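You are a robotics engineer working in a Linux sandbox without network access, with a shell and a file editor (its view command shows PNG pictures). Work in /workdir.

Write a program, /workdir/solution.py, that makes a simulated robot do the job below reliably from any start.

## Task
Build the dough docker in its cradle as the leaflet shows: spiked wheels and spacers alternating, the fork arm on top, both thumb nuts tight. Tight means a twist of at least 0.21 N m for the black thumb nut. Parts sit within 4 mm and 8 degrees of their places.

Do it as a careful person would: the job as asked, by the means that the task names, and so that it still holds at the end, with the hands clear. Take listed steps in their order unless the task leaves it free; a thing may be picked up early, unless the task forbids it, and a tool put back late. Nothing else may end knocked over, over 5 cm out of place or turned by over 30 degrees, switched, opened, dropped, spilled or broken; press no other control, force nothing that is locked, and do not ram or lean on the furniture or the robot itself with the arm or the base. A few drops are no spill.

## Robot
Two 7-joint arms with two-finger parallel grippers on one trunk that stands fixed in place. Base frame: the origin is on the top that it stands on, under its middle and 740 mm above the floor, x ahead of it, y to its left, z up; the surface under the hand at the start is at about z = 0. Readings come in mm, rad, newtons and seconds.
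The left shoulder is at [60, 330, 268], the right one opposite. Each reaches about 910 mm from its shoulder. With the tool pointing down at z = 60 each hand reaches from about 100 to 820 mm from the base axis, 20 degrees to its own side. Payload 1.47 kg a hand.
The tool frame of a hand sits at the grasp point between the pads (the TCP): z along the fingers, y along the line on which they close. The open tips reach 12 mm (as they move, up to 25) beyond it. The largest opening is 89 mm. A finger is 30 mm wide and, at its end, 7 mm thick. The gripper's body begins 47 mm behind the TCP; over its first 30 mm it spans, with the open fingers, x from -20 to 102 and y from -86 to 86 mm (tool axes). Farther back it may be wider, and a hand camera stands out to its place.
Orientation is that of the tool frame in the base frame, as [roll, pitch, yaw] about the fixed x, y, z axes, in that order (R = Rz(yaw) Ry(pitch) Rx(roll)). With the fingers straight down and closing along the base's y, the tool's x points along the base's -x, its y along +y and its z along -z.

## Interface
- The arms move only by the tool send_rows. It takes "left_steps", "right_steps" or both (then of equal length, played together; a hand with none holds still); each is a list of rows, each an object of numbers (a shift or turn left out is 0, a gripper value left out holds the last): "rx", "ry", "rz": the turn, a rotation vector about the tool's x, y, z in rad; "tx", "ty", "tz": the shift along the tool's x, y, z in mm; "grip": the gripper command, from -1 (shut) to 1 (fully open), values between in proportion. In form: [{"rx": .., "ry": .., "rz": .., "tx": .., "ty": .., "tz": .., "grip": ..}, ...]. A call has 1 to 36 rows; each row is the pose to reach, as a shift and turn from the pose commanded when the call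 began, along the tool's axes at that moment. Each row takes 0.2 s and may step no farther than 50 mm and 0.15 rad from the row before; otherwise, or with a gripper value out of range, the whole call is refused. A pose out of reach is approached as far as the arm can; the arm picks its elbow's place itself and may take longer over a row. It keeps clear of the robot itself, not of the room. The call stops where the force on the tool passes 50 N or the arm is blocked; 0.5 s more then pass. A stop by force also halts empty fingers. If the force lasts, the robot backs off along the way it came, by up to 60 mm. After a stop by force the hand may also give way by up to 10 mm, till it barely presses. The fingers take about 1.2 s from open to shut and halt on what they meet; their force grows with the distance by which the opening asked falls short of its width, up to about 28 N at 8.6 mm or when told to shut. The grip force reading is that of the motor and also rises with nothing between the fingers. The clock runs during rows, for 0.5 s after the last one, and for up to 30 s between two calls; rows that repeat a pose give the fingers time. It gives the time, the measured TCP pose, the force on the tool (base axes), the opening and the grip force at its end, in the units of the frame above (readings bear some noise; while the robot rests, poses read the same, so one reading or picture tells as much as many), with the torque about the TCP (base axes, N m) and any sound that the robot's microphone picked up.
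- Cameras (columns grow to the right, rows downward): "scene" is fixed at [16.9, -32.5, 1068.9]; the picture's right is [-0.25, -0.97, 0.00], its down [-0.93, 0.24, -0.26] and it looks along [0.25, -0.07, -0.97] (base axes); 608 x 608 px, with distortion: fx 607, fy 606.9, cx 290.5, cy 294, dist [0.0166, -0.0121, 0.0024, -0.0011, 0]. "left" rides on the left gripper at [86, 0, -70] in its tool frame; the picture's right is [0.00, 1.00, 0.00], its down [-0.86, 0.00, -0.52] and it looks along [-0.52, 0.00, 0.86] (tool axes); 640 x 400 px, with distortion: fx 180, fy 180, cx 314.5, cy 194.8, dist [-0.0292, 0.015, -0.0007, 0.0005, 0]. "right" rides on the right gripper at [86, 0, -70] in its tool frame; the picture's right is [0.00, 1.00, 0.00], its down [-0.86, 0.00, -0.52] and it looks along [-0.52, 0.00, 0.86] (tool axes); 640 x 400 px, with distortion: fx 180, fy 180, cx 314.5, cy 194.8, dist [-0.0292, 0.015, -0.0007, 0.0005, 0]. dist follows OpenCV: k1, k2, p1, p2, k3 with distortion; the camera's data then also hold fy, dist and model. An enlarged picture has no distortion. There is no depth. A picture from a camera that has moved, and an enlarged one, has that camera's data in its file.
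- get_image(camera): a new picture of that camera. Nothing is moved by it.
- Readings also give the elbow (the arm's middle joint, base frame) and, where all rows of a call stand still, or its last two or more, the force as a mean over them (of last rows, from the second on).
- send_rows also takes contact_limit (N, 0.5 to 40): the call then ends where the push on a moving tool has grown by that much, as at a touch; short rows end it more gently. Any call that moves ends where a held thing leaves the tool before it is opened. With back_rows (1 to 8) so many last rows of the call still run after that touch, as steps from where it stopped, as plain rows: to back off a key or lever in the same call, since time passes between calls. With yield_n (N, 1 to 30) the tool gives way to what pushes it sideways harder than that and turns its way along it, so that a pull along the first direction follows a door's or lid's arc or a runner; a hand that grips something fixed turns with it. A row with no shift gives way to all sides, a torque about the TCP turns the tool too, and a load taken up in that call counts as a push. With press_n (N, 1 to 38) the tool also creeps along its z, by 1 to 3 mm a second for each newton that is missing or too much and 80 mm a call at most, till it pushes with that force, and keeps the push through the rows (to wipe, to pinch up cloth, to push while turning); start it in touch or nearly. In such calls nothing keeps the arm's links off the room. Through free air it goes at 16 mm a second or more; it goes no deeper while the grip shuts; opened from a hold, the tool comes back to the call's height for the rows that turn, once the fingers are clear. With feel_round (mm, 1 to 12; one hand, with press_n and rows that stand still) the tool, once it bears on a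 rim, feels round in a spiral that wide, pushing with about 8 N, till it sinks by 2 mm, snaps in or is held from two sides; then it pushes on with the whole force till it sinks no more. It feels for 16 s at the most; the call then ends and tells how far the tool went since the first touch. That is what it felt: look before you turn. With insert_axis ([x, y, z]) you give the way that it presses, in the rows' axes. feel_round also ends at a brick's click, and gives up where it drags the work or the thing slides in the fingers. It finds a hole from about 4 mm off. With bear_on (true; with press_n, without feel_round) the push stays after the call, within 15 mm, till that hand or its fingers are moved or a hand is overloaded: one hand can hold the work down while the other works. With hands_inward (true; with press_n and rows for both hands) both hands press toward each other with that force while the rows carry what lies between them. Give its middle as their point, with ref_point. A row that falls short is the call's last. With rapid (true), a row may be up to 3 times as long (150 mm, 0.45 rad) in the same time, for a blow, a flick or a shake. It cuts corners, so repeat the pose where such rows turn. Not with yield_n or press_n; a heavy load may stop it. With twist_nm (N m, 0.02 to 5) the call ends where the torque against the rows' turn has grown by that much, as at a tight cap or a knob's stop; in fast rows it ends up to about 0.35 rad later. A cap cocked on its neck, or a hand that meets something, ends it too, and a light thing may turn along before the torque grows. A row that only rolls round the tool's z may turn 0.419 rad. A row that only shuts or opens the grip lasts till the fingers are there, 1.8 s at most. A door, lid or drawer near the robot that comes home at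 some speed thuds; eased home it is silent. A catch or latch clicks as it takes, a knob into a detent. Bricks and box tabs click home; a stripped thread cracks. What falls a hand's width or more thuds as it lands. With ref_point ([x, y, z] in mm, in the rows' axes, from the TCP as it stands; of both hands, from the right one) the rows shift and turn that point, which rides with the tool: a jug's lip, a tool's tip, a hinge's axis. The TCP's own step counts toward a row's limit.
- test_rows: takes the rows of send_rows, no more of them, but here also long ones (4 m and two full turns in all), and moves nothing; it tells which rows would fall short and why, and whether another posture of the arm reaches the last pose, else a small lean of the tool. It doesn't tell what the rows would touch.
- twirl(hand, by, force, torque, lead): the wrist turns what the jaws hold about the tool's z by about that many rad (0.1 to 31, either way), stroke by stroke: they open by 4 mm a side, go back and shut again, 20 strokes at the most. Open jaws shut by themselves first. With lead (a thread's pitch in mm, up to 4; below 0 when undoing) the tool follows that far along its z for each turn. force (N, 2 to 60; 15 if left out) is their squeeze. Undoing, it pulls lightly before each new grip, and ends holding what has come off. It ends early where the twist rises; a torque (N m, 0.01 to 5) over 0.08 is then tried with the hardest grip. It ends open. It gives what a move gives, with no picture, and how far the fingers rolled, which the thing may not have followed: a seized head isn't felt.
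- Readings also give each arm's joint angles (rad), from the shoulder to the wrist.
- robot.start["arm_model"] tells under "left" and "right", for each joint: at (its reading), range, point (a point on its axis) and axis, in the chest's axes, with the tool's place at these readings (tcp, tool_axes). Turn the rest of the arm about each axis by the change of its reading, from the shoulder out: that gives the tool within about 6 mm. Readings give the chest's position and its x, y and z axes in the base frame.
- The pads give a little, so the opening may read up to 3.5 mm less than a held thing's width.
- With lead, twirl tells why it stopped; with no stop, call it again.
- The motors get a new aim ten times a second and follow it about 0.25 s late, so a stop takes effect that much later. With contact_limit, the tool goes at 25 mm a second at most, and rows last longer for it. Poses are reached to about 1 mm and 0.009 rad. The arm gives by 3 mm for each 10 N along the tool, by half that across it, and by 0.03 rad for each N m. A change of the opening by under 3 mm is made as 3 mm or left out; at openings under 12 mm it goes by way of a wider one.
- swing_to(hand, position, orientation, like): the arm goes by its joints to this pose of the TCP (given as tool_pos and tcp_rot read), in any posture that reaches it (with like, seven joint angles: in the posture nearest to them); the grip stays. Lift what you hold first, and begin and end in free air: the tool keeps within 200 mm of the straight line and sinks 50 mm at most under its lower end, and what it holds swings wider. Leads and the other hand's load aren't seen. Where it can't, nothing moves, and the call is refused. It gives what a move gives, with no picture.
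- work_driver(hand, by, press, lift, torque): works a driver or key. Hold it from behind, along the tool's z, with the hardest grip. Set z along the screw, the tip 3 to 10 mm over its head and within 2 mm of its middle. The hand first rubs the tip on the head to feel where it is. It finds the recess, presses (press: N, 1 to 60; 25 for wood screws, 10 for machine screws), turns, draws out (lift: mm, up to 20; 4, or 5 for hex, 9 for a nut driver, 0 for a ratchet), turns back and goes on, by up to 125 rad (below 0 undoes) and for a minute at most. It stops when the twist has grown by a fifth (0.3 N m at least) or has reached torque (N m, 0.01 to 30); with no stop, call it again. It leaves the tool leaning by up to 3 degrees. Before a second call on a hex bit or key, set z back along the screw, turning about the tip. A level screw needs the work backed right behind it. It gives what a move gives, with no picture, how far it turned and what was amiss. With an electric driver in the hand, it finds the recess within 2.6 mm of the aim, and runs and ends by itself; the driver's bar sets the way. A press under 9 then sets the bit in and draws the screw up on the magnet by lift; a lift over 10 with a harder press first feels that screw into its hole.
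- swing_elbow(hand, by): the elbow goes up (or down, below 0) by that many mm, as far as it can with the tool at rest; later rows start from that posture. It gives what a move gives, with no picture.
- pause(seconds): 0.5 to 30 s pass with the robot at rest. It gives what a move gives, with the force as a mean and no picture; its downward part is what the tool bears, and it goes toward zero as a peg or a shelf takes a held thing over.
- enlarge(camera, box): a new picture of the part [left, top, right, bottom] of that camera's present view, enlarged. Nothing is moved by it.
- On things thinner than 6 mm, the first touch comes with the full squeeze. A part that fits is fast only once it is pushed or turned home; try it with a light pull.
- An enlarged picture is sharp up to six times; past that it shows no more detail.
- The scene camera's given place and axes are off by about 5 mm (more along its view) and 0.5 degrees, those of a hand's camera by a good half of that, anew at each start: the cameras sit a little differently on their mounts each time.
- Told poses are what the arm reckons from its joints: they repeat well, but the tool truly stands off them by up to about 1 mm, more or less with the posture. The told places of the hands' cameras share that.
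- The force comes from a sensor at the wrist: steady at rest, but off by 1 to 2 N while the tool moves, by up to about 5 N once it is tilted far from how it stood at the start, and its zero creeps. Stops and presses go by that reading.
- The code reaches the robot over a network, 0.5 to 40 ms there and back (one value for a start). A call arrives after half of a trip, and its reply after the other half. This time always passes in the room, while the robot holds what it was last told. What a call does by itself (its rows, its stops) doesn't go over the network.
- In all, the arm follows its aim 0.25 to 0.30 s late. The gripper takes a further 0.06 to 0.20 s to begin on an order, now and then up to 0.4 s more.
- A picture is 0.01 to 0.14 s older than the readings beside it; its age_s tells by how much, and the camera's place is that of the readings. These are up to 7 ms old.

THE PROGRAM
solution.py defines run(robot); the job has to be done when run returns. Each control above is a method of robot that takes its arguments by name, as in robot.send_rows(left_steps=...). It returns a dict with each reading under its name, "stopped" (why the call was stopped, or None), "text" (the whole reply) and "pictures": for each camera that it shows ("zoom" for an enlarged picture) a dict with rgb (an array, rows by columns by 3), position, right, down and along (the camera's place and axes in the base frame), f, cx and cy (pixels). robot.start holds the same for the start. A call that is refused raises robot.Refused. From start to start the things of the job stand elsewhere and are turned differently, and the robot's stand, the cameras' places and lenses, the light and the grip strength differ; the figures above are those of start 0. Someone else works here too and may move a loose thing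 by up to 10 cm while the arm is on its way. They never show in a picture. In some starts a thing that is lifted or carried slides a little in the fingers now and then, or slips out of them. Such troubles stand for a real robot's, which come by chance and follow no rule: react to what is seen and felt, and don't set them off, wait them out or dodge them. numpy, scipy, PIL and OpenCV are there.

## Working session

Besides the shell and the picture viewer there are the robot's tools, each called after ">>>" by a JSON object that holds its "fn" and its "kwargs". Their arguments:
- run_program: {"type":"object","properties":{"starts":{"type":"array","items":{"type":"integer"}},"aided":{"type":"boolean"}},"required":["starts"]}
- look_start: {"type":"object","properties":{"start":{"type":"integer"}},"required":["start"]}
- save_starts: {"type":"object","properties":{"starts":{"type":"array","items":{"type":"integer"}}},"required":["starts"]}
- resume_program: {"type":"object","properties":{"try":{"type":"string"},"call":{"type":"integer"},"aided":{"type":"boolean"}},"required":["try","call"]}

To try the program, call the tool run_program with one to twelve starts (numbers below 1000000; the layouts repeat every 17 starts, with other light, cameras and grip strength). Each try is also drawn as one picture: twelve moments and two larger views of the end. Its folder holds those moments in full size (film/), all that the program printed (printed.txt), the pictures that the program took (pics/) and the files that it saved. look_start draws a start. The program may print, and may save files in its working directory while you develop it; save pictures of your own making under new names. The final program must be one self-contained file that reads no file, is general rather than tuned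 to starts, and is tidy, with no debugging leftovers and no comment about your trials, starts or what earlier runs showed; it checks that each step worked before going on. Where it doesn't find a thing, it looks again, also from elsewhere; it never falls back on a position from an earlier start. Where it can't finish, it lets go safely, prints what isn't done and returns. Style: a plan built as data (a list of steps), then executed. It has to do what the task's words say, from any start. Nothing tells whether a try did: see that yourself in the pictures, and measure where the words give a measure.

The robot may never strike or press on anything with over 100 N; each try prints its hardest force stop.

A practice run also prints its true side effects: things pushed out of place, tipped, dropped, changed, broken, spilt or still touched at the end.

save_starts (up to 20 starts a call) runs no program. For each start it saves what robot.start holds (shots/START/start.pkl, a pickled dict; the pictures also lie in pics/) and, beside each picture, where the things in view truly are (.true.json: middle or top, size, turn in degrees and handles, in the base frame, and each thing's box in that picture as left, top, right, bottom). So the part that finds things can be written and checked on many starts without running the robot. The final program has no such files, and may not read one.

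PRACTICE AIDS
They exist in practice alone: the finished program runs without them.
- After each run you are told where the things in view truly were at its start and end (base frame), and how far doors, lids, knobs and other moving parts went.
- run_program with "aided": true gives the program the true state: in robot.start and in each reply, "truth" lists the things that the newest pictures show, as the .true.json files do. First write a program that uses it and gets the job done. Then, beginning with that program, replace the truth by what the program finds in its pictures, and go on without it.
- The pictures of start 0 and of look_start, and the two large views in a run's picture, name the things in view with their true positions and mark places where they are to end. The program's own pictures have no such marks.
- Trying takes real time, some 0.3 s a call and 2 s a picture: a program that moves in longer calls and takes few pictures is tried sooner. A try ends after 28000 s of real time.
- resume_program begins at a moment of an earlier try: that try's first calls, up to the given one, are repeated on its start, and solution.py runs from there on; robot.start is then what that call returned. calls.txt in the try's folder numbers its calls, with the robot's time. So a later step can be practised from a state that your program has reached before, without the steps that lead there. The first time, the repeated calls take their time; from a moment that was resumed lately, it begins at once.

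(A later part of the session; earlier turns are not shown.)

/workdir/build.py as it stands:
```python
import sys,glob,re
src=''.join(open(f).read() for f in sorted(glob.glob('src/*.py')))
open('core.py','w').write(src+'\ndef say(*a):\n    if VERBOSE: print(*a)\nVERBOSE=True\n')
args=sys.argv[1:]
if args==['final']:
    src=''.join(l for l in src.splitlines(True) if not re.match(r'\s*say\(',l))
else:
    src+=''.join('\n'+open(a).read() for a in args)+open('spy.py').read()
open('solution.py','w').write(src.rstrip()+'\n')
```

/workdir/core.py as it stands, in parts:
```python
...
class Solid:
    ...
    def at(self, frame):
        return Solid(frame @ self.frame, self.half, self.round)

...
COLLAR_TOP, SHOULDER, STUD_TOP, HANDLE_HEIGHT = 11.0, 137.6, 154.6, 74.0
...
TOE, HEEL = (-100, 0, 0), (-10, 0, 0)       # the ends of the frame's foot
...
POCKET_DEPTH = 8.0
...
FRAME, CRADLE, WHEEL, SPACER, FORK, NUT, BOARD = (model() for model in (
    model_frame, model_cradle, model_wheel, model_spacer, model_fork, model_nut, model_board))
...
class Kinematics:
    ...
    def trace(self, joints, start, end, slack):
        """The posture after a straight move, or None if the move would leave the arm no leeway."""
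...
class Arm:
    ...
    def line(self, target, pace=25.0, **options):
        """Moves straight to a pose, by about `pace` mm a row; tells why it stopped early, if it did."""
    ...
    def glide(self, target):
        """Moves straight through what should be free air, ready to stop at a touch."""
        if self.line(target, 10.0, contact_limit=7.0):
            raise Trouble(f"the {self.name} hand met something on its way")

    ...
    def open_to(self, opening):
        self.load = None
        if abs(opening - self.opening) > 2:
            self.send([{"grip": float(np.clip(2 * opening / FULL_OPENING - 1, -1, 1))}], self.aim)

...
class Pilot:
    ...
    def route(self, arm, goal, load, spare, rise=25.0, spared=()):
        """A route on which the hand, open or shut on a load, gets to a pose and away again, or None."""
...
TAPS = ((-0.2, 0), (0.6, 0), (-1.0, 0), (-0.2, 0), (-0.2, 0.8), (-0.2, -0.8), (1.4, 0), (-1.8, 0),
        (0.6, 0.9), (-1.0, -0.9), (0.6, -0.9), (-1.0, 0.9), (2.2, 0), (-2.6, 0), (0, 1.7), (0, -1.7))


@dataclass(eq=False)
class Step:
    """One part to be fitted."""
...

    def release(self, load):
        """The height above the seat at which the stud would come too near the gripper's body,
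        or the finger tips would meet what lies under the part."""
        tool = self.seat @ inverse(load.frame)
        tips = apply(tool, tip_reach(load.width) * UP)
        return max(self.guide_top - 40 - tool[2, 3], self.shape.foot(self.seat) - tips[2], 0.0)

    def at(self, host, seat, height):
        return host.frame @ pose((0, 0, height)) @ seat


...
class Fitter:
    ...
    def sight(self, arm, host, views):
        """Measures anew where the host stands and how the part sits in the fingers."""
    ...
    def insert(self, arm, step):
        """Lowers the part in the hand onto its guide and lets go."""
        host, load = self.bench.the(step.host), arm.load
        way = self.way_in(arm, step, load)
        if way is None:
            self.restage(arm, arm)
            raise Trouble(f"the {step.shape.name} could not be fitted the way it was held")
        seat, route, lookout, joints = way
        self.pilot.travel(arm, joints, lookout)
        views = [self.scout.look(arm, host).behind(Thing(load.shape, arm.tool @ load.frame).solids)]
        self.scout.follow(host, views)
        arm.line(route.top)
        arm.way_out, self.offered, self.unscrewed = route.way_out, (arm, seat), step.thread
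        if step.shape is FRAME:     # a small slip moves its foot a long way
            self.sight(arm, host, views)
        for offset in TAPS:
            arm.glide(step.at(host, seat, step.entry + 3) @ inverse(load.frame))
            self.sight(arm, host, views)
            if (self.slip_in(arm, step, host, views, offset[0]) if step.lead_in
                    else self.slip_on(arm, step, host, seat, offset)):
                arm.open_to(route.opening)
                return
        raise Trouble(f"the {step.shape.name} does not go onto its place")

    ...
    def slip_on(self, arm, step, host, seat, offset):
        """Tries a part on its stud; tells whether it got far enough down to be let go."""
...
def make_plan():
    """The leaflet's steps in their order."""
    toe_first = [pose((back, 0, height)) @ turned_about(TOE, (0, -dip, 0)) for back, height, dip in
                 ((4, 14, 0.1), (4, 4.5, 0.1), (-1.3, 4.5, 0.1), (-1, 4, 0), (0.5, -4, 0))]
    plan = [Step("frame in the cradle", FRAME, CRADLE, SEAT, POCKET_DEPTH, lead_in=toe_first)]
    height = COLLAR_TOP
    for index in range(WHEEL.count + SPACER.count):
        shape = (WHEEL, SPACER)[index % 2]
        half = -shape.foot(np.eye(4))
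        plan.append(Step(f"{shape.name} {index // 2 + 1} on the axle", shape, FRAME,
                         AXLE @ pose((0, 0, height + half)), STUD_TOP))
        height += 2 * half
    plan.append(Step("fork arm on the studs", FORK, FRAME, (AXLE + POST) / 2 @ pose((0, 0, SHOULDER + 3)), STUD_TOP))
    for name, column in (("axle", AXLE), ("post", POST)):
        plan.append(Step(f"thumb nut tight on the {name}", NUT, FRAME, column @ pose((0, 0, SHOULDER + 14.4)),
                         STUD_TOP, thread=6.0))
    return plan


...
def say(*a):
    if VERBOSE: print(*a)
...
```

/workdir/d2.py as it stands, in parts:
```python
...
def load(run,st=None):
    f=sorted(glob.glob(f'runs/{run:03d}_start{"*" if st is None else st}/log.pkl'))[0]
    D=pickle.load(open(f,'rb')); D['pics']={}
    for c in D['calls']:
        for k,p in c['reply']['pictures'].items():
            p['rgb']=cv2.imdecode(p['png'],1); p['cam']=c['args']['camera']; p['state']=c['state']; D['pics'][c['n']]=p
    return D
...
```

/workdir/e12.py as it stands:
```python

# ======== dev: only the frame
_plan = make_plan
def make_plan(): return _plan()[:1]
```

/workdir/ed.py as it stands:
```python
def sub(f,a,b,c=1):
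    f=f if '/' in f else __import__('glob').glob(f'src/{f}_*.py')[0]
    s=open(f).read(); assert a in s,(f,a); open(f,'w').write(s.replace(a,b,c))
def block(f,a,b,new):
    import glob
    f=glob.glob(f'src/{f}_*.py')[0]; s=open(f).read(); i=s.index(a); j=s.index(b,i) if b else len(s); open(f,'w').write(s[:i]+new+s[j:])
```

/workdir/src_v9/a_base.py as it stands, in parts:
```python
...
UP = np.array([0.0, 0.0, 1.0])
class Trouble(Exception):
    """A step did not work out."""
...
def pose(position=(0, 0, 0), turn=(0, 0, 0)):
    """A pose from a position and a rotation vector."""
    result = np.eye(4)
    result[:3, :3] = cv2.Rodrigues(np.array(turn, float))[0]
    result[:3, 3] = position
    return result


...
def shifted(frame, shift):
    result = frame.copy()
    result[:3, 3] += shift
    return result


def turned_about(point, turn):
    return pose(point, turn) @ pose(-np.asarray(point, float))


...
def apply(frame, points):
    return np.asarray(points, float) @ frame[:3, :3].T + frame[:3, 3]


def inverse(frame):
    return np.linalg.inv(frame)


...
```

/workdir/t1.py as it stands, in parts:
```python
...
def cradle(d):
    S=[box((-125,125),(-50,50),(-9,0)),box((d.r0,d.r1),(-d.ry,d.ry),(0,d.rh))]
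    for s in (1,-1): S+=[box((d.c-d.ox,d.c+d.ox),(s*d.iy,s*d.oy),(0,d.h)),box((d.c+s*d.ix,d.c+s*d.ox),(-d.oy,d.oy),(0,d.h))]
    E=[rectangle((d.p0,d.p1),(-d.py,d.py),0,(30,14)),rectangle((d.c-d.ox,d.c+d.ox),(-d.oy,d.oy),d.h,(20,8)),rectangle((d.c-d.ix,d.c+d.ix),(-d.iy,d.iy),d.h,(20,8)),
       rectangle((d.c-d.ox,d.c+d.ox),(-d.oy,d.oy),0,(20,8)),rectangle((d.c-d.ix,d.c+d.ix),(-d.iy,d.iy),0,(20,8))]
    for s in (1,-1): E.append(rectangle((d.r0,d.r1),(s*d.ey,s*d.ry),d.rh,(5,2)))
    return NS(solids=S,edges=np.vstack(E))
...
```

```bash
cd /workdir && cat src/c_parts.py; for s in 108 12 131; do echo == $s; grep -E "foot|>>|Trouble|stopped|held" runs/039_start$s/trace.txt | cut -c1-220 | head -40; done
```

```text
# ---------------------------------------------------------------- the parts

@dataclass(eq=False)
class Grip:
    """A way to hold a part, in the part's axes."""
    width: float            # between the jaws
    bite: float             # how far the tips reach past the point held
    point: tuple = (0, 0, 0)
    heading: float = 0.0
    lean: float = 0.0
    spread: float = 0.0     # how far to either side of the point held the pads meet the part

    def tool(self, turn=0.0):
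        """The tool's pose, with the grip turned about the part's z."""
        return (upright(0, turn) @ tool_pose(self.point, self.heading, self.lean)
                @ pose((0, 0, self.bite - tip_reach(self.width))))


@dataclass(eq=False)
class Shape:
    """What a kind of thing looks like and how much room it takes, in its own frame."""
    name: str
    solids: list                # hide its own edges
    edges: np.ndarray
    count: int = 1
    rim: list = ()              # take up room as well
    holder: list = ()           # what it stands on at first
    period: float = 2 * math.pi  # it looks the same after this turn about z; 0 for any turn
    reversible: bool = False
    face: float = None          # the height of the edges that give it away from above
    tint: str = None            # the colour that gives it away
    floors: tuple = ()          # heights that it may rest on
    tilts: tuple = ()           # tilts, in degrees, that it may rest at
    grips: list = ()            # from which it can be fitted, the best first

    def __post_init__(self):
        self.bulk = [*self.solids, *self.rim]
        self.hull = np.vstack([solid.skin(max(solid.half) / 4) for solid in self.bulk])
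        self.size = float(np.linalg.norm(self.hull, axis=1).max())
        self.turns = np.arange(0, 2 * math.pi - 0.01, self.period or math.pi / 12)

    def foot(self, frame):
        """The height of its lowest point in that pose."""
        return float(apply(frame, self.hull)[:, 2].min())

    def has_room(self, frame, solids):
        """Whether its middle, in that pose, lies outside all the solids."""
        return is_clear(apply(frame, [self.hull.mean(0)]), solids, 2)

    def gap(self, frame):
        """How far it hovers, in that pose, above the nearest of its floors."""
        return min((self.foot(frame) - floor for floor in self.floors), key=abs)


BOARD_TOP = 14.0
PERCHES = (18.0, 23.0, 32.0)    # the tops of the stands, the cradle's plate and the parts, where a dropped part may lie
AXLE, POST = pose((-85, 0, 0)), pose((-25, 0, 0))
COLLAR_TOP, SHOULDER, STUD_TOP, HANDLE_HEIGHT = 11.0, 137.6, 154.6, 74.0
HANDLE_MIDDLE = pose((48.5, 0, HANDLE_HEIGHT), (0, math.pi / 2, 0))
TOE, HEEL = (-100, 0, 0), (-10, 0, 0)       # the ends of the frame's foot
SEAT = pose((55, 0, 0))
POCKET_DEPTH = 8.0
LEAFLET = Solid(pose((258, 272, 113), (0, 0.53, 0)), np.array([15.0, 225, 155]))    # from the board's middle


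def model_handle():
    edges = [flanks((0, 0, -45.5), (0, 0, 45.5), (13.5, 13.5), 10), ring(13.5, -47.5, 16), ring(13.5, 47.5, 16)]
    return Shape("handle", [cylinder(13.5, (-47.5, 47.5))], np.vstack(edges))


def model_frame():
    solids = [box((-100, -10), (-13, 13), (0, 7.2)), cylinder(10.5, (0, COLLAR_TOP), AXLE),
              HANDLE.solids[0].at(HANDLE_MIDDLE), cylinder(9.5, (-51.5, 51.5), HANDLE_MIDDLE),
              cylinder(5, (-73.5, -48.5), HANDLE_MIDDLE)]
    edges = [rectangle((-99.5, -10.5), (-12.5, 12.5), 7.6, (10, 5)), placed(AXLE, ring(10.5, COLLAR_TOP, 16)),
             placed(HANDLE_MIDDLE, HANDLE.edges)]
    for column, radius in ((AXLE, 6.0), (POST, 7.0)):
        solids += [cylinder(radius, (0, SHOULDER - 1), column), cylinder(3, (SHOULDER - 1, STUD_TOP - 1), column)]
        edges.append(placed(column, flanks((0, 0, 15), (0, 0, 134), (radius, radius), 8), ring(2, STUD_TOP, 16),
                            flanks((0, 0, 140), (0, 0, 153), (3, 3), 3), ring(radius, SHOULDER - 1, 16),
                            ring(radius - 1, SHOULDER, 16)))
    stand = [box((-115, 90), (-80, 25), (-4, 0)), box((58, 78), (-14, 14), (0, 60))]
    studs = [cylinder(3.5, (SHOULDER - 1, STUD_TOP), column) for column in (AXLE, POST)]
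    by_handle = [Grip(27.0, 13.0, (8, 0, 78), lean=lean) for lean in (0.58, 0.3, 0.8, 0.16)]
    by_post = [Grip(14.0, bite, (-25, 0, 92), side * math.pi / 2, lean)      # for a frame that lies on its side
               for bite, lean in ((0.0, -0.8), (3.0, -1.0)) for side in (1, -1)]
    return Shape("frame", solids, np.vstack(edges), rim=studs, holder=stand, tint="blue", floors=(18, 23, BOARD_TOP),
                 grips=by_handle + by_post)


def model_cradle():
    """The cradle, with the middle of its pocket's floor as the origin."""
    rest = (112.3, 127.3)
    solids = [box((-90.2, 159.8), (-50, 50), (-9, 0)), box(rest, (-19.7, 19.7), (0, 60))]
    edges = [rectangle((-89.4, 159.0), (-49.2, 49.2), 0, (14, 7))]
    for side in (1, -1):
        solids += [box((-52, 52), (14 * side, 20 * side), (0, POCKET_DEPTH)),
                   box((46 * side, 52 * side), (-20, 20), (0, POCKET_DEPTH)),
                   box(rest, (15 * side, 19.7 * side), (60, 74))]
        edges += [rectangle(rest, (15 * side, 19.7 * side), 74, (3, 1)),
                  *(stroke((x, 19.7 * side, 3), (x, 19.7 * side, 71), 6) for x in rest)]
    for length, width in ((51.9, 19.9), (46.0, 14.0)):
        edges += [rectangle((-length, length), (-width, width), z, (12, 6)) for z in (0, 7.8)]
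    return Shape("cradle", solids, np.vstack(edges), face=7.8, floors=(BOARD_TOP,))


def model_wheel():
    spike = np.vstack([flanks((18.5, 0, 0), (26, 0, 0), (3.2, 2.3), 2), stroke((28.5, -1, 0), (28.5, 1, 0), 1)])
    edges = [ring(17, 4.3), ring(6.5, 4.3, 16), *(placed(upright(0, k * math.pi / 6), spike) for k in range(12))]
    peg = [box((-30, 30), (-30, 30), (-17, -13)), cylinder(10, (-13, -5)), cylinder(5.5, (-5, 5))]
    return Shape("spiked wheel", [cylinder(17, (-4.3, 4.3))], np.vstack(edges), 7,
                 rim=[cylinder(28.5, (-2, 2)), cylinder(16, (-5, 5))], holder=peg, period=math.pi / 6,
                 reversible=True, face=0.0, floors=(26, BOARD_TOP, 0), tilts=(15, 30, 50),
                 grips=[Grip(54.7, bite, heading=math.pi / 12, spread=7.4) for bite in (5.0, 3.0)])


def model_spacer():
    edges = [flanks((0, 0, -3.8), (0, 0, 3.8), (12.5, 12.5), 3)]
    for z in (3.8, -3.8):
        edges += [ring(12.5, z), ring(6.5, z, 16)]
    return Shape("spacer", [cylinder(12.5, (-3.8, 3.8))], np.vstack(edges), 6, rim=[cylinder(11.8, (-4.5, 4.5))],
                 period=0, reversible=True, tint="blue", floors=(BOARD_TOP, 0), tilts=(22, 45, 68, 90),
                 grips=[Grip(25.0, 3.0)])


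def model_fork():
    edges = [rectangle((-44.6, 44.6), (-12.6, 12.6), 3, (10, 4)),
             *(placed(pose((x, 0, 0)), ring(4, 3, 20)) for x in (-30, 30))]
    rails = [box((x - 3, x + 3), (-19, 19), (-11, -3)) for x in (-15, 15)]
    return Shape("fork arm", [box((-45, 45), (-13, 13), (-3, 3))], np.vstack(edges), holder=rails, period=math.pi,
                 reversible=True, face=3.0, floors=(26, BOARD_TOP, 0), tilts=(15, 30), grips=[Grip(26.0, 2.0)])


def model_nut():
    edges = [ring(14.3, 8.5), ring(4, 8.5, 16), ring(14.3, -4.5), flanks((0, 0, -4), (0, 0, 8), (14.8, 14.8), 4),
             ring(6.7, -8.3, 16), flanks((0, 0, -8), (0, 0, -5), (7.2, 7.2), 2)]
    return Shape("thumb nut", [cylinder(14.3, (-4.5, 8.5)), cylinder(6.7, (-8.3, -4.5))], np.vstack(edges), 2,
                 rim=[cylinder(14.9, (-4, 8))], period=0, face=8.5, tint="dark", floors=(BOARD_TOP, 0),
                 tilts=(22, 45, 68, 90, 120, 150, 180), grips=[Grip(30.0, 4.0)])


def model_board():
    """The work board, with its top's middle as the origin; its holder is the room around it."""
    room = [box((-900, 900), (-1200, 1400), (-100, -BOARD_TOP)), box((-900, 900), (-900, -565), (-100, 1500)),
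            box((365, 900), (-1200, 1400), (-100, 1500)), box((-300, 900), (817, 1400), (-100, 500)),
            cylinder(130, (-20, 30), pose((-15, 717, 0))), LEAFLET]
    return Shape("board", [box((-160, 160), (-440, 440), (-BOARD_TOP, 0))],
                 rectangle((-160, 160), (-440, 440), 0, (20, 50)), holder=room)


HANDLE = model_handle()
FRAME, CRADLE, WHEEL, SPACER, FORK, NUT, BOARD = (model() for model in (
    model_frame, model_cradle, model_wheel, model_spacer, model_fork, model_nut, model_board))


@dataclass(eq=False)
class Thing:
    """A thing whose pose is known."""
    shape: Shape
    frame: np.ndarray
    width: float = 0.0      # between the jaws, while it is held

    @property
    def position(self):
        return self.frame[:3, 3]

    @property
    def lies_flat(self):
        return abs(self.frame[2, 2]) > 0.99

    @property
    def solids(self):
        return [solid.at(self.frame) for solid in self.shape.bulk]

    @property
    def hull(self):
        return apply(self.frame, self.shape.hull)


== 108
held 0.81 [-35.35  -0.14  81.54] by [ 0.81 -0.31  0.12] [ 0.   -0.28  0.27]
held 0.84 [-35.24   0.61  81.53] by [ 0.11  0.75 -0.01] [ 0.05  0.11 -0.33]
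#135 320s send_ r {'contact_limit': 4.0} [358.8, -260.0, 123.0] F [0.3, 3.2, -3.7] M [0.3, -0.05, -0.03] w 26.9 27.8 stopped in row 5 (right hand): the force on the tool changed by as much as was asked; the commanded pos
#136 322s send_ r {'contact_limit': 4.0} [359.4, -258.0, 118.6] F [-0.4, 1.8, -4.7] M [0.22, -0.05, 0.02] w 26.9 27.9 stopped in row 4 (right hand): the force on the tool changed by as much as was asked; the commanded po
held 0.85 [-35.8    0.79  81.69] by [-0.56  0.18  0.16] [-0.02 -0.34 -0.19]
foot [-44.63   0.27   2.28  45.22   0.12   7.32] -0.2
held 0.87 [-36.68   0.41  81.06] by [-0.88 -0.38 -0.63] [-0.07 -0.63  0.33]
#142 329s send_ r {'contact_limit': 4.0} [357.4, -258.9, 126.5] F [0.7, 0.5, -1.5] M [-0.11, 0.03, 0.08] w 26.9 28.0 stopped in row 3 (right hand): the force on the tool changed by as much as was asked; the commanded pos
#143 331s send_ r {'contact_limit': 4.0} [358.6, -254.8, 121.6] F [0.5, 2.8, -3.3] M [0.25, -0.05, -0.01] w 26.9 27.1 stopped in row 7 (right hand): the force on the tool changed by as much as was asked; the commanded po
#144 332s send_ r {'contact_limit': 4.0} [359.4, -253.8, 120.2] F [-0.1, 0.9, -2.9] M [0.02, 0.01, 0.01] w 26.9 27.8 stopped in row 3 (right hand): the force on the tool changed by as much as was asked; the commanded pos
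held 0.86 [-35.94   1.17  81.76] by [0.74 0.76 0.69] [-0.12  0.6  -0.54]
foot [-44.72   1.09   9.36  45.27   1.22  10.26] 0.6
held 0.85 [-35.77   0.74  81.28] by [ 0.17 -0.43 -0.48] [-0.04  0.01  0.41]
>> Trouble with the frame in the cradle: the right hand fell short of its aim.
held 0.83 [-35.94   0.56  81.15] by [-0.17 -0.18 -0.13] [ 0.13 -0.2  -0.1 ]
held 0.84 [-35.61   0.77  81.45] by [0.33 0.21 0.3 ] [-0.15  0.15  0.05]
#161 360s send_ r {'contact_limit': 4.0} [360.8, -252.1, 111.6] F [-0.5, 0.1, -3.4] M [0.08, -0.05, 0.04] w 26.9 28.1 stopped in row 4 (right hand): the force on the tool changed by as much as was asked; the commanded po
held 0.84 [-35.8    1.24  82.05] by [-0.19  0.48  0.6 ] [ 0.16 -0.17 -0.48]
foot [-44.45  -0.12   0.92  45.55   0.49   1.09] -0.2
>> The dough docker is built.
== 12
held 0.66 [-15.76   0.25  87.09] by [-0.    0.01 -1.76] [-0.5   0.37  0.09]
held 0.74 [-15.48   1.04  88.14] by [0.29 0.78 1.05] [ 0.11 -0.18 -0.23]
#173 395s send_ r {'contact_limit': 4.0} [299.4, -183.9, 131.5] F [0.4, 0.5, -4.0] M [-0.05, 0.08, -0.02] w 27.0 27.5 stopped in row 5 (right hand): the force on the tool changed by as much as was asked; the commanded po
#174 396s send_ r {'contact_limit': 4.0} [301.7, -183.2, 130.1] F [0.3, 0.3, -3.8] M [-0.01, 0.06, -0.02] w 27.0 28.5 stopped in row 4 (right hand): the force on the tool changed by as much as was asked; the commanded po
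#175 398s send_ r {'contact_limit': 4.0} [298.9, -184.0, 127.2] F [0.5, 0.6, -3.3] M [-0.09, 0.04, -0.05] w 27.0 27.8 stopped in row 4 (right hand): the force on the tool changed by as much as was asked; the commanded po
#176 399s send_ r {'contact_limit': 4.0} [298.4, -183.7, 126.2] F [0.6, 0.1, -4.5] M [0.02, 0.12, -0.02] w 27.0 27.5 stopped in row 3 (right hand): the force on the tool changed by as much as was asked; the commanded pos
held 0.73 [-14.81   0.97  88.18] by [ 0.66 -0.07  0.04] [0.24 0.77 0.  ]
foot [-44.48  -0.62   9.65  45.4   -0.45  14.4 ] -0.2
held 0.74 [-14.97   0.68  88.54] by [-0.16 -0.29  0.36] [-0.03 -0.46  0.03]
#182 406s send_ r {'contact_limit': 4.0} [300.6, -184.4, 126.3] F [0.5, 0.1, -4.2] M [-0.01, 0.11, -0.01] w 27.0 27.7 stopped in row 3 (right hand): the force on the tool changed by as much as was asked; the commanded po
#183 407s send_ r {'contact_limit': 4.0} [297.1, -183.9, 121.7] F [-1.0, 0.4, -3.7] M [-0.05, 0.23, -0.03] w 27.0 28.2 stopped in row 6 (right hand): the force on the tool changed by as much as was asked; the commanded p
#184 409s send_ r {'contact_limit': 4.0} [294.9, -184.5, 115.8] F [-0.9, 0.4, -4.6] M [-0.08, 0.22, -0.08] w 27.0 28.4 stopped in row 5 (right hand): the force on the tool changed by as much as was asked; the commanded p
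held 0.79 [-15.38   0.23  88.89] by [-0.4  -0.44  0.35] [0.05 0.08 0.14]
foot [-45.73   0.19   3.67  44.27   0.06   4.34] 0.6
>> Trouble with the frame in the cradle: the right hand fell short of its aim.
held 0.75 [-15.66   0.02  89.82] by [-0.45 -0.18  1.31] [ 0.06 -0.13 -0.14]
held 0.77 [-14.83   0.22  87.97] by [ 0.83  0.2  -1.85] [-0.02  1.12  0.18]
#215 464s send_ r {'contact_limit': 4.0} [293.5, -184.1, 112.0] F [0.4, 0.4, -2.5] M [-0.1, 0.02, -0.06] w 27.0 27.5 stopped in row 4 (right hand): the force on the tool changed by as much as was asked; the commanded pos
held 0.72 [-14.32   0.08  87.88] by [ 0.51 -0.14 -0.09] [ 0.06 -1.64 -0.11]
foot [-45.9    0.03  -0.43  44.06  -0.06   2.07] -0.2
>> The dough docker is built.
== 131
held 0.62 [-22.93   2.57  89.85] by [-7.01  3.02  1.25] [-2.35 -3.21 -0.8 ]
held 0.74 [-22.65   2.94  89.92] by [0.28 0.37 0.07] [-0.1  -0.96 -0.26]
>> Trouble with the frame in the cradle: the right arm cannot follow a straight line there.
#172 410s send_ r {'contact_limit': 5.0} [422.6, -476.0, 112.4] F [-0.1, 0.1, -2.4] M [-0.14, -0.06, -0.01] w 26.8 27.8 stopped in row 10 (right hand): the force on the tool changed by as much as was asked; the commanded
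>> Trouble with the frame in the cradle: the frame could not be fitted the way it was held.
held 0.65 [-16.65   0.57  88.23] by [-1.54  0.7  -0.71] [-0.1   1.96 -0.07]
held 0.76 [-16.31   0.94  87.6 ] by [ 0.34  0.37 -0.63] [-0.77 -1.81 -0.2 ]
#200 477s send_ r {'contact_limit': 4.0} [293.6, -182.9, 111.7] F [0.4, 0.3, -3.0] M [-0.02, -0.08, 0.0] w 26.8 27.6 stopped in row 4 (right hand): the force on the tool changed by as much as was asked; the commanded pos
held 0.79 [-16.34   0.75  88.19] by [-0.04 -0.19  0.59] [ 0.02  0.27 -0.  ]
foot [-46.22  -0.03   1.2   43.77  -0.34   0.73] -0.2
>> The dough docker is built.
```

```bash
cd /workdir && grep -E "^#13[3-9]|^#14[0-9]" runs/039_start108/trace.txt | cut -c1-420; cat spy.py; cat t50.py; diff <(cat src_v9/*.py) <(cat src/*.py)
```

```text
#133 318s send_ r {'contact_limit': 4.0} [358.3, -258.3, 125.5] F [-0.3, 0.1, -4.1] M [0.06, -0.03, 0.03] w 26.9 27.7
#134 319s send_ r {'contact_limit': 4.0} [358.6, -262.8, 126.2] F [0.0, 2.6, -3.2] M [0.2, -0.04, -0.02] w 26.9 27.6
#135 320s send_ r {'contact_limit': 4.0} [358.8, -260.0, 123.0] F [0.3, 3.2, -3.7] M [0.3, -0.05, -0.03] w 26.9 27.8 stopped in row 5 (right hand): the force on the tool changed by as much as was asked; the commanded pose now lies on the row's line, as far along as the tool got
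#136 322s send_ r {'contact_limit': 4.0} [359.4, -258.0, 118.6] F [-0.4, 1.8, -4.7] M [0.22, -0.05, 0.02] w 26.9 27.9 stopped in row 4 (right hand): the force on the tool changed by as much as was asked; the commanded pose now lies on the row's line, as far along as the tool got
#137 enlarge right 
#138 323s send_ r {'contact_limit': 7.0} [359.7, -253.0, 132.8] F [-0.2, -0.1, -4.4] M [0.07, -0.02, 0.02] w 26.9 28.1
#139 enlarge right 
#140 326s send_ r {'contact_limit': 4.0} [358.3, -257.4, 135.2] F [-0.3, -0.2, -4.4] M [0.07, -0.04, 0.02] w 26.9 28.3
#141 328s send_ r {'contact_limit': 4.0} [358.4, -258.1, 126.7] F [-0.9, 0.5, -1.4] M [-0.21, 0.14, -0.04] w 26.9 27.9
#142 329s send_ r {'contact_limit': 4.0} [357.4, -258.9, 126.5] F [0.7, 0.5, -1.5] M [-0.11, 0.03, 0.08] w 26.9 28.0 stopped in row 3 (right hand): the force on the tool changed by as much as was asked; the commanded pose now lies on the row's line, as far along as the tool got
#143 331s send_ r {'contact_limit': 4.0} [358.6, -254.8, 121.6] F [0.5, 2.8, -3.3] M [0.25, -0.05, -0.01] w 26.9 27.1 stopped in row 7 (right hand): the force on the tool changed by as much as was asked; the commanded pose now lies on the row's line, as far along as the tool got
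#144 332s send_ r {'contact_limit': 4.0} [359.4, -253.8, 120.2] F [-0.1, 0.9, -2.9] M [0.02, 0.01, 0.01] w 26.9 27.8 stopped in row 3 (right hand): the force on the tool changed by as much as was asked; the commanded pose now lies on the row's line, as far along as the tool got
#145 enlarge right 
#146 333s send_ r {'contact_limit': 7.0} [360.8, -250.2, 132.9] F [-0.3, -0.1, -4.5] M [0.05, -0.02, 0.03] w 26.9 27.6
#147 enlarge right 
#148 337s send_ r {'contact_limit': 4.0} [361.5, -255.2, 134.5] F [-0.1, 0.0, -4.4] M [0.06, -0.01, 0.02] w 26.9 28.4
#149 338s send_ r {'contact_limit': 7.0} [360.5, -255.4, 159.8] F [-0.2, -0.1, -4.7] M [0.05, -0.02, 0.02] w 26.9 28.1

# ======== development recorder
import pickle as _pickle, time as _time, traceback as _tb, os as _os
np.set_printoptions(precision=2, suppress=True, linewidth=200)
_LOG = []
_OUT = []
_T = {}
def say(*a):
    _OUT.append(' '.join(str(x) for x in a))
class Spy:
    def __init__(s, robot):
        s._r = robot; s.start = robot.start; s.Refused = robot.Refused; s.n = 0; s.state = dict(robot.start)
        if 'left' not in robot.start['pictures']:
            s.start = dict(robot.start); s.start['pictures'] = {c: robot.get_image(camera=c)['pictures'][c] for c in ('left', 'right', 'scene')}; s.n = 3
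    def __getattr__(s, name):
        def call(**kw):
            t0 = _time.time()
            try: r = getattr(s._r, name)(**kw)
            except s.Refused as e:
                say('REFUSED', name, e); raise
            s.n += 1; _T[name] = _T.get(name, 0) + _time.time() - t0
            s.state.update(r)
            rec = {k: v for k, v in r.items() if k != 'pictures'}
            rec['pictures'] = {c: {k: v for k, v in p.items() if k != 'rgb'} for c, p in r.get('pictures', {}).items()}
            for c, p in r.get('pictures', {}).items(): rec['pictures'][c]['png'] = cv2.imencode('.png', p['rgb'])[1]
            _LOG.append(dict(n=s.n, call=name, args=kw, reply=rec, state={k: v for k, v in s.state.items() if k not in ('pictures', 'text', 'truth', 'arm_model')}))
            h = kw.get('hand') or ('left' if 'left_steps' in kw else 'right')
            if 't' in r:
                opts = {k: v for k, v in kw.items() if not k.endswith('steps') and k not in ('hand', 'like', 'position', 'orientation')}
                extra = [l for l in r['text'].split('\n') if not l.startswith(('t:', 'left_', 'right_', 'chest', 'left joints allow', 'right joints allow'))]
                say('#%d %.0fs %s %s' % (s.n, r['t'], name[:5], h[0]), opts or '', r[h + '_tool_pos'], 'F', r[h + '_wrist_force'], 'M', r[h + '_moment'], 'w', r[h + '_grip_width'], r[h + '_grasp_force'], *extra)
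            else: say('#%d %s' % (s.n, name), kw.get('camera', ''), r['text'][:200] if name == 'test_rows' else '')
            return r
        return call
_real_run = run
_print = print
def print(*a):
    say('>>', *a); _print(*a)
def run(robot):
    spy = Spy(robot); t0 = _time.time()
    try: _real_run(spy)
    except Exception:
        say(_tb.format_exc()); _print(_tb.format_exc()[-700:])
    finally:
        say('TIME', round(_time.time() - t0), {k: round(v) for k, v in _T.items()}, 'cpu', round(_time.process_time()), 'MB', __import__('resource').getrusage(0).ru_maxrss // 1000, _time.ctime(t0))
        start = dict(spy.start)
        _pickle.dump(dict(start=start, calls=_LOG), open('log.pkl', 'wb'))
        open('trace.txt', 'w').write('\n'.join(_OUT) + '\n')
# commanded vs told pose: which rule gives the commanded pose after a stop?
from d2 import *
import sys
def told(s,h): return pose(s[h+'_tool_pos'],Rotation.from_euler('xyz',s[h+'_tcp_rot']).as_rotvec())
def P(r): return pose([r.get(k,0) for k in('tx','ty','tz')],[r.get(k,0) for k in('rx','ry','rz')])
run,st,a,b=map(int,sys.argv[1:5]); D=pickle.load(open(f'runs/{run:03d}_start{st}/log.pkl','rb')); C=[c for c in D['calls'] if a<=c['n']<=b and c['call']=='send_rows']
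for rule in ('mine','row rot','told rot'):
    aim=told(C[0]['state'],'right')
    for c in C[1:]:
        rows=c['args']['right_steps']; T=told(c['state'],'right'); why=c['reply']['stopped']
        if not why:
            aim=aim@P(rows[-1]); tw=twist_between(aim,T); print(rule,c['n'],'res',tw[0],tw[1]*1000)
        else:
            k=int(re.search(r'row (\d+)',why)[1]); end=aim@P(rows[-1]); way=end[:3,3]-aim[:3,3]; share=(T[:3,3]-aim[:3,3])@way/(way@way)
            new=aim@pose(*twist_between(aim,end)*share)
            if rule=='mine': print('   stop',c['n'],'row',k,'of',len(rows),'share %.2f'%share,'rot share %.2f'%(twist_between(aim,T)[1,1]/(twist_between(aim,end)[1,1]+1e-9)),why[95:190])
            if rule=='row rot': new[:3,:3]=(aim@P(rows[k-1]))[:3,:3]
            if rule=='told rot': new[:3,:3]=T[:3,:3]
            aim=new
274a275
> TOE, HEEL = (-100, 0, 0), (-10, 0, 0)       # the ends of the frame's foot
897a899,907
>     def core(self, joints):
>         """Points along the middle of the elbow, of the forearm, which bows out beside the wrist, and of the wrist."""
>         tool, points, axes = self.forward(joints)
>         elbow, wrist = points[3], points[5]
>         back = axes[4] * np.sign(axes[4] @ (elbow - wrist))
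>         bow = wrist - 40 * axes[5] * np.sign(axes[0, 2])
>         return np.vstack([elbow + 25 * axes[3], elbow - 25 * axes[3], np.linspace(wrist, wrist + 300 * back, 8),
>                           np.linspace(bow, bow + 120 * back, 4), apply(tool, grid([0], [0], (-200, -265)))])
> 
1125,1127c1135,1136
<         """How far the middle lines of the forearm and the wrist keep from the obstacles."""
<         elbow, wrist, flange = arm.kinematics.spine(joints)[1:]
<         points = np.vstack([np.linspace(elbow, wrist, 9), np.linspace(wrist, flange, 3)])
---
>         """How far the arm's core, from the elbow to the wrist, keeps from the obstacles."""
>         points = arm.kinematics.core(joints)
1478a1488
>     lead_in: list = ()      # poses, in the seat's axes, through which it is led if not straight down
1537c1547,1550
<             for aside in (0.55, -0.55) if route else ():
---
>             if route is None or any(arm.kinematics.trace(route.joints, route.top, host.frame @ seat @ lead @ grasp,
>                                                          0.08) is None for lead in step.lead_in):
>                 continue
>             for aside in (0.55, -0.55):
1772c1785,1786
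<             raise Trouble(f"the {step.shape.name} cannot be fitted the way it is held")
---
>             self.restage(arm, arm)
>             raise Trouble(f"the {step.shape.name} could not be fitted the way it was held")
1774,1777d1787
< 
<         def tool_at(height, offset=(0, 0)):
<             return step.at(host, seat, height) @ inverse(load.frame) @ pose((*offset, 0))
< 
1786c1796
<             arm.glide(tool_at(step.entry + 3))
---
>             arm.glide(step.at(host, seat, step.entry + 3) @ inverse(load.frame))
1788,1795c1798,1799
<             release = step.release(load)
<             arm.glide(tool_at(step.entry - 4, offset))
<             arm.line(tool_at(release if release > 3 else step.thread - 4, offset), 2.0, contact_limit=4.0)
<             height = (inverse(host.frame @ seat) @ arm.tool @ load.frame)[2, 3]
<             say('height', round(height, 2), 'of', round(release, 1), step.thread, offset, 'at', (inverse(arm.tool) @ step.at(host, seat, height) - load.frame)[:2, 3] * -1)
<             if step.thread and height < step.thread - 3:
<                 raise Trouble("the nut does not come to rest on the stud")
<             if height < release + step.thread + 2.5:
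---
>             if (self.slip_in(arm, step, host, views, offset[0]) if step.lead_in
>                     else self.slip_on(arm, step, host, seat, offset)):
1799a1804,1825
>     def slip_in(self, arm, step, cradle, views, aside):
>         """Tries the frame in its pocket: the toe goes in first and feels for the wall, then the heel comes down.
>         Tells whether both are in."""
>         for lead in step.lead_in:
>             arm.line(cradle.frame @ step.seat @ pose((0, aside, 0)) @ lead @ inverse(arm.load.frame), 2.0,
>                      contact_limit=4.0)
>         self.sight(arm, cradle, views)
>         foot = apply(inverse(cradle.frame) @ arm.tool @ arm.load.frame, (TOE, HEEL))
>         say('foot', foot.ravel(), aside)
>         return foot[:, 2].max() < 0.6 * POCKET_DEPTH
> 
>     def slip_on(self, arm, step, host, seat, offset):
>         """Tries a part on its stud; tells whether it got far enough down to be let go."""
>         grasp, release = inverse(arm.load.frame) @ pose((*offset, 0)), step.release(arm.load)
>         arm.glide(step.at(host, seat, step.entry - 4) @ grasp)
>         arm.line(step.at(host, seat, release if release > 3 else step.thread - 4) @ grasp, 2.0, contact_limit=4.0)
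>         height = (inverse(host.frame @ seat) @ arm.tool @ arm.load.frame)[2, 3]
>         say('height', round(height, 2), 'of', round(release, 1), step.thread, offset, 'at', (inverse(arm.tool) @ step.at(host, seat, height) - arm.load.frame)[:2, 3] * -1)
>         if step.thread and height < step.thread - 3:
>             raise Trouble("the nut does not come to rest on the stud")
>         return height < release + step.thread + 2.5
> 
1920c1946,1948
<     plan = [Step("frame in the cradle", FRAME, CRADLE, SEAT, POCKET_DEPTH)]
---
>     toe_first = [pose((back, 0, height)) @ turned_about(TOE, (0, -dip, 0)) for back, height, dip in
>                  ((4, 14, 0.1), (4, 4.5, 0.1), (-1.3, 4.5, 0.1), (-1, 4, 0), (0.5, -4, 0))]
>     plan = [Step("frame in the cradle", FRAME, CRADLE, SEAT, POCKET_DEPTH, lead_in=toe_first)]
```

```bash
cd /workdir && python3 t50.py 39 108 128 150 2>&1 | cut -c1-150; python3 t50.py 39 12 168 190 2>&1 | cut -c1-150
```

```text
mine 130 res [ 0.07 -0.95 -0.62] [ 1.59 -5.21  1.83]
mine 132 res [-0.23 -0.55 -0.04] [ 3.33 -0.67 -7.14]
mine 133 res [-0.51  0.02 -0.52] [ 5.33 -0.68 -7.14]
mine 134 res [-1.05 -1.3  -1.61] [ 2.38 -5.68 -5.42]
   stop 135 row 5 of 10 share 0.30 rot share 0.27 nded pose now lies on the row's line, as far along as the tool got
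   stop 136 row 4 of 10 share 0.24 rot share 0.28 nded pose now lies on the row's line, as far along as the tool got
mine 138 res [-0.56 -0.27 -0.54] [ 5.36 16.13 -1.39]
mine 140 res [-0.92 -0.71 -1.35] [ 3.3  15.09 -2.59]
mine 141 res [ 0.14 -1.01 -1.91] [-1.2  24.11 -3.34]
   stop 142 row 3 of 3 share 0.04 rot share 22103150.60 nded pose now lies on the row's line, as far along as the tool got
   stop 143 row 7 of 10 share 0.38 rot share 0.66 nded pose now lies on the row's line, as far along as the tool got
   stop 144 row 3 of 8 share 0.09 rot share 0.72 nded pose now lies on the row's line, as far along as the tool got
mine 146 res [-2.64 -0.73 -2.06] [ 1.09 35.46 -4.19]
mine 148 res [-3.19 -1.58 -2.01] [-1.09 41.99 -1.16]
mine 149 res [-3.6  -0.68 -2.59] [-3.07 38.98  0.59]
mine 150 res [-6.44 -0.72 -4.24] [-3.07 38.98  0.59]
row rot 130 res [ 0.07 -0.95 -0.62] [ 1.59 -5.21  1.83]
row rot 132 res [-0.23 -0.55 -0.04] [ 3.33 -0.67 -7.14]
row rot 133 res [-0.51  0.02 -0.52] [ 5.33 -0.68 -7.14]
row rot 134 res [-1.05 -1.3  -1.61] [ 2.38 -5.68 -5.42]
row rot 138 res [-0.14 -0.27 -0.5 ] [  5.32 -14.81  -1.22]
row rot 140 res [-0.5  -0.71 -1.19] [  3.49 -15.84  -2.48]
row rot 141 res [ 0.32 -1.01 -1.86] [-0.99 -6.83 -3.29]
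row rot 146 res [-1.76 -0.73 -1.96] [  0.92 -44.9   -3.74]
row rot 148 res [-2.4  -1.57 -1.61] [ -0.74 -38.38  -0.91]
row rot 149 res [-1.07 -0.67 -1.13] [ -2.79 -41.39   0.76]
row rot 150 res [ 2.87 -0.67  1.29] [ -2.79 -41.39   0.76]
told rot 130 res [ 0.07 -0.95 -0.62] [ 1.59 -5.21  1.83]
told rot 132 res [-0.23 -0.55 -0.04] [ 3.33 -0.67 -7.14]
told rot 133 res [-0.51  0.02 -0.52] [ 5.33 -0.68 -7.14]
told rot 134 res [-1.05 -1.3  -1.61] [ 2.38 -5.68 -5.42]
told rot 138 res [-0.51 -0.27 -0.53] [ 5.1  13.65 -0.88]
told rot 140 res [-0.87 -0.7  -1.32] [ 3.09 12.61 -2.07]
told rot 141 res [ 0.17 -1.   -1.9 ] [-1.4  21.62 -2.82]
told rot 146 res [-2.22 -0.72 -2.04] [ 1.24 -2.54 -3.81]
told rot 148 res [-2.82 -1.56 -1.85] [-0.68  3.99 -0.89]
told rot 149 res [-2.39 -0.65 -1.94] [-2.69  0.98  0.82]
told rot 150 res [-1.99 -0.64 -1.73] [-2.69  0.98  0.82]
mine 170 res [-0.66 -0.13 -0.2 ] [ 2.7  -0.55 -0.46]
mine 172 res [ 0.09 -0.61 -0.08] [ 6.21 -1.94 -6.44]
   stop 173 row 5 of 5 share 0.42 rot share -1935297.66 nded pose now lies on the row's line, as far along as the tool got
   stop 174 row 4 of 4 share 0.36 rot share 5061417.33 nded pose now lies on the row's line, as far along as the tool got
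   stop 175 row 4 of 10 share 0.19 rot share 0.29 nded pose now lies on the row's line, as far along as the tool got
   stop 176 row 3 of 11 share 0.05 rot share 0.17 nded pose now lies on the row's line, as far along as the tool got
mine 178 res [ 0.23 -0.26 -0.25] [ 4.55 21.74 -4.52]
mine 180 res [-0.44 -0.53 -0.69] [ 1.24 22.76 -6.79]
mine 181 res [-0.44 -0.41 -0.28] [-0.76 22.77 -6.77]
   stop 182 row 3 of 3 share 0.32 rot share 20762308.72 nded pose now lies on the row's line, as far along as the tool got
   stop 183 row 6 of 10 share 0.44 rot share 0.60 nded pose now lies on the row's line, as far along as the tool got
   stop 184 row 5 of 8 share 0.41 rot share 0.84 nded pose now lies on the row's line, as far along as the tool got
mine 186 res [-0.16  0.37 -0.17] [ 0.2  30.91 -5.24]
mine 187 res [-1.35 -0.24 -0.7 ] [ 0.2  30.91 -5.24]
mine 188 res [-5.02  0.06 -1.78] [ 1.75 30.92 -7.18]
row rot 170 res [-0.66 -0.13 -0.2 ] [ 2.7  -0.55 -0.46]
row rot 172 res [ 0.09 -0.61 -0.08] [ 6.21 -1.94 -6.44]
row rot 178 res [ 0.57 -0.26 -0.34] [  4.53 -17.09  -4.32]
row rot 180 res [-0.07 -0.53 -0.64] [  1.32 -16.07  -6.68]
row rot 181 res [-0.43 -0.41 -0.3 ] [ -0.68 -16.07  -6.7 ]
row rot 186 res [-0.62  0.37 -0.44] [  0.22 -35.87  -5.05]
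row rot 187 res [-0.17 -0.24 -0.56] [  0.22 -35.87  -5.05]
row rot 188 res [3.59 0.04 0.34] [  1.84 -35.87  -6.93]
told rot 170 res [-0.66 -0.13 -0.2 ] [ 2.7  -0.55 -0.46]
told rot 172 res [ 0.09 -0.61 -0.08] [ 6.21 -1.94 -6.44]
told rot 178 res [ 0.29 -0.27 -0.28] [ 2.8  12.09  1.65]
told rot 180 res [-0.38 -0.51 -0.69] [ 0.09 13.09 -0.51]
told rot 181 res [-0.46 -0.38 -0.29] [-1.91 13.09 -0.5 ]
told rot 186 res [-0.34  0.38 -0.28] [-4.61  7.   -1.9 ]
told rot 187 res [-0.94 -0.33 -0.68] [-4.61  7.   -1.9 ]
told rot 188 res [-1.94 -0.48 -1.11] [-3.04  7.01 -3.82]
```

```bash
cd /workdir && cat > e_tmp.py <<'EOF'
from ed import *
sub('c','TOE, HEEL = (-100, 0, 0), (-10, 0, 0)       # the ends of the frame\'s foot\nSEAT = pose((55, 0, 0))',
 'FOOT, HEEL = np.array([-55, 0, 0]), np.array([-10, 0, 0])       # the middle and the rear end of the frame\'s foot')
sub('i','''    lead_in: list = ()      # poses, in the seat's axes, through which it is led if not straight down
''','''    dip: float = 0.0        # the tilt with which it goes in toe first
''')
sub('i','''    def release(self, load):''','''    @property
    def toe_down(self):
        return turned_about(HEEL, (0, -self.dip, 0))

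    def release(self, load):''')
sub('i','''            if route is None or any(arm.kinematics.trace(route.joints, route.top, host.frame @ seat @ lead @ grasp,
                                                         0.08) is None for lead in step.lead_in):
                continue
''','''            dipped = step.at(host, seat, release) @ step.toe_down @ grasp
            if route is None or arm.kinematics.trace(route.joints, route.top, dipped, 0.06) is None:
                continue
''')
sub('i','''        (0.6, 0.9), (-1.0, -0.9), (0.6, -0.9), (-1.0, 0.9), (2.2, 0), (-2.6, 0), (0, 1.7), (0, -1.7))
''','''        (0.6, 0.9), (-1.0, -0.9), (0.6, -0.9), (-1.0, 0.9), (2.2, 0), (-2.6, 0), (0, 1.7), (0, -1.7))
ASIDES = (0, 0.8, -0.8, 0, 1.5, -1.5, 0.4, -0.4, 2.2, -2.2)     # where the frame is tried, across its pocket
''')
block('i','        for offset in TAPS:','    def slip_on(','''        attempt, offsets = (self.slip_in, ASIDES) if step.dip else (self.slip_on, TAPS)
        for offset in offsets:
            arm.glide(step.at(host, seat, step.entry + 3) @ inverse(load.frame))
            self.sight(arm, host, views)
            if attempt(arm, step, host, seat, offset):
                arm.open_to(route.opening)
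                return
        raise Trouble(f"the {step.shape.name} does not go onto its place")

    def slip_in(self, arm, step, cradle, seat, aside):
        """Tries the frame in its pocket, and tells whether it is in. The toe goes down till the heel meets the rim,
        then on to the pocket's end, where the heel drops in as well."""
        held, grasp = arm.load.frame, inverse(arm.load.frame)
        start = step.at(cradle, seat, step.entry) @ pose((2.5, aside, 0)) @ step.toe_down @ grasp
        arm.glide(start)
        slack = (start - arm.tool)[:3, :3] @ apply(held, FOOT)      # the arm leaves small turns out
        arm.glide(shifted(start, slack - 4 * UP))
        say('slack', slack)
        for move in (pose((0, 0, -20)), pose((-4, 0, 0)), pose((0, 0, -8)), inverse(step.toe_down), pose((0, 0, -12))):
            arm.line(arm.aim @ held @ move @ grasp, 2.0, contact_limit=4.0)
            say('foot', apply(inverse(cradle.frame) @ arm.tool @ held, ((-100, 0, 0), HEEL)).ravel(), aside)
        return apply(inverse(cradle.frame) @ arm.tool @ held, FOOT)[2] < 0.6 * POCKET_DEPTH

''')
block('j','    toe_first = [','    height = COLLAR_TOP','''    plan = [Step("frame in the cradle", FRAME, CRADLE, pose(-FOOT), POCKET_DEPTH, dip=0.045)]
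''')
EOF
python3 e_tmp.py; grep -n "SEAT\b\|TOE\b\|lead_in\|turned_about" src/*.py; cat src/a_base.py
```

```text
src/a_base.py:56:def turned_about(point, turn):
src/e_fit.py:110:    guesses = [tool @ turned_about(pads, (0, swing, 0)) @ load.frame @ turned_about(pivot, (roll, 0, 0))
src/e_fit.py:138:    guesses = [shifted(turned_about(seen[:3, 3], normal * pitch) @ seen, depth * sight)
src/i_fitter.py:36:        return turned_about(HEEL, (0, -self.dip, 0))
"""Builds the dough docker in its cradle: frame, wheels and spacers, fork arm, thumb nuts.

Lengths are in mm, angles in rad, poses are 4 x 4 matrices in the base frame.
"""
import contextlib
import copy
import functools
import itertools
import math
from dataclasses import dataclass, replace

import cv2
import numpy as np
from scipy import ndimage
from scipy.spatial.transform import Rotation

# ---------------------------------------------------------------- geometry

UP = np.array([0.0, 0.0, 1.0])


class Trouble(Exception):
    """A step did not work out."""


class NoWay(Trouble):
    """An arm cannot get there, and has not tried to."""


def wrap(angle, period=2 * math.pi):
    return (angle + period / 2) % period - period / 2


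def unit(vector):
    return vector / np.linalg.norm(vector, axis=-1, keepdims=True)


def pose(position=(0, 0, 0), turn=(0, 0, 0)):
    """A pose from a position and a rotation vector."""
    result = np.eye(4)
    result[:3, :3] = cv2.Rodrigues(np.array(turn, float))[0]
    result[:3, 3] = position
    return result


def upright(position, yaw=0.0):
    return pose(position, (0, 0, yaw))


def shifted(frame, shift):
    result = frame.copy()
    result[:3, 3] += shift
    return result


def turned_about(point, turn):
    return pose(point, turn) @ pose(-np.asarray(point, float))


def turn_of(frame):
    return Rotation.from_matrix(frame[:3, :3]).as_rotvec()


def yaw_of(frame):
    return math.atan2(frame[1, 0], frame[0, 0])


def tilt_of(frame):
    return math.acos(np.clip(frame[2, 2], -1, 1))


def apply(frame, points):
    return np.asarray(points, float) @ frame[:3, :3].T + frame[:3, 3]


def inverse(frame):
    return np.linalg.inv(frame)


def tool_pose(position, heading, lean=0.0):
    """Fingers down, the camera looking toward `heading`; a lean above 0 raises the camera."""
    return upright(position, heading) @ np.diag([-1.0, 1.0, -1.0, 1.0]) @ pose(turn=(0, lean, 0))


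def heading_of(tool):
    return math.atan2(-tool[0, 1], tool[1, 1])


def twist_between(start, end):
    """The shift and the rotation vector that lead from one pose to another, in the first one's axes."""
    change = inverse(start) @ end
    return np.array([change[:3, 3], turn_of(change)])


def between(start, end, pace):
    """Poses along the straight way from one pose to another, at most `pace` mm apart."""
    twist = twist_between(start, end)
    count = max(math.ceil(max(np.linalg.norm(twist, axis=1) * (1, 200)) / pace), 1)
    return [start @ pose(*twist * (index + 1) / count) for index in range(count)]


def level_distance(one, other):
    return math.hypot(one[0] - other[0], one[1] - other[1])


def grid(*axes):
    """All points of the lattice spanned by the given coordinates."""
    return np.stack(np.meshgrid(*axes, indexing="ij"), -1).reshape(-1, len(axes)).astype(float)


def compass(angles):
    angles = np.asarray(angles, float)
    return np.stack([np.cos(angles), np.sin(angles), np.zeros_like(angles)], -1)
```

```bash
cd /workdir && python3 build.py e12.py && python3 -c "import solution"
```

```text
(no output)
```

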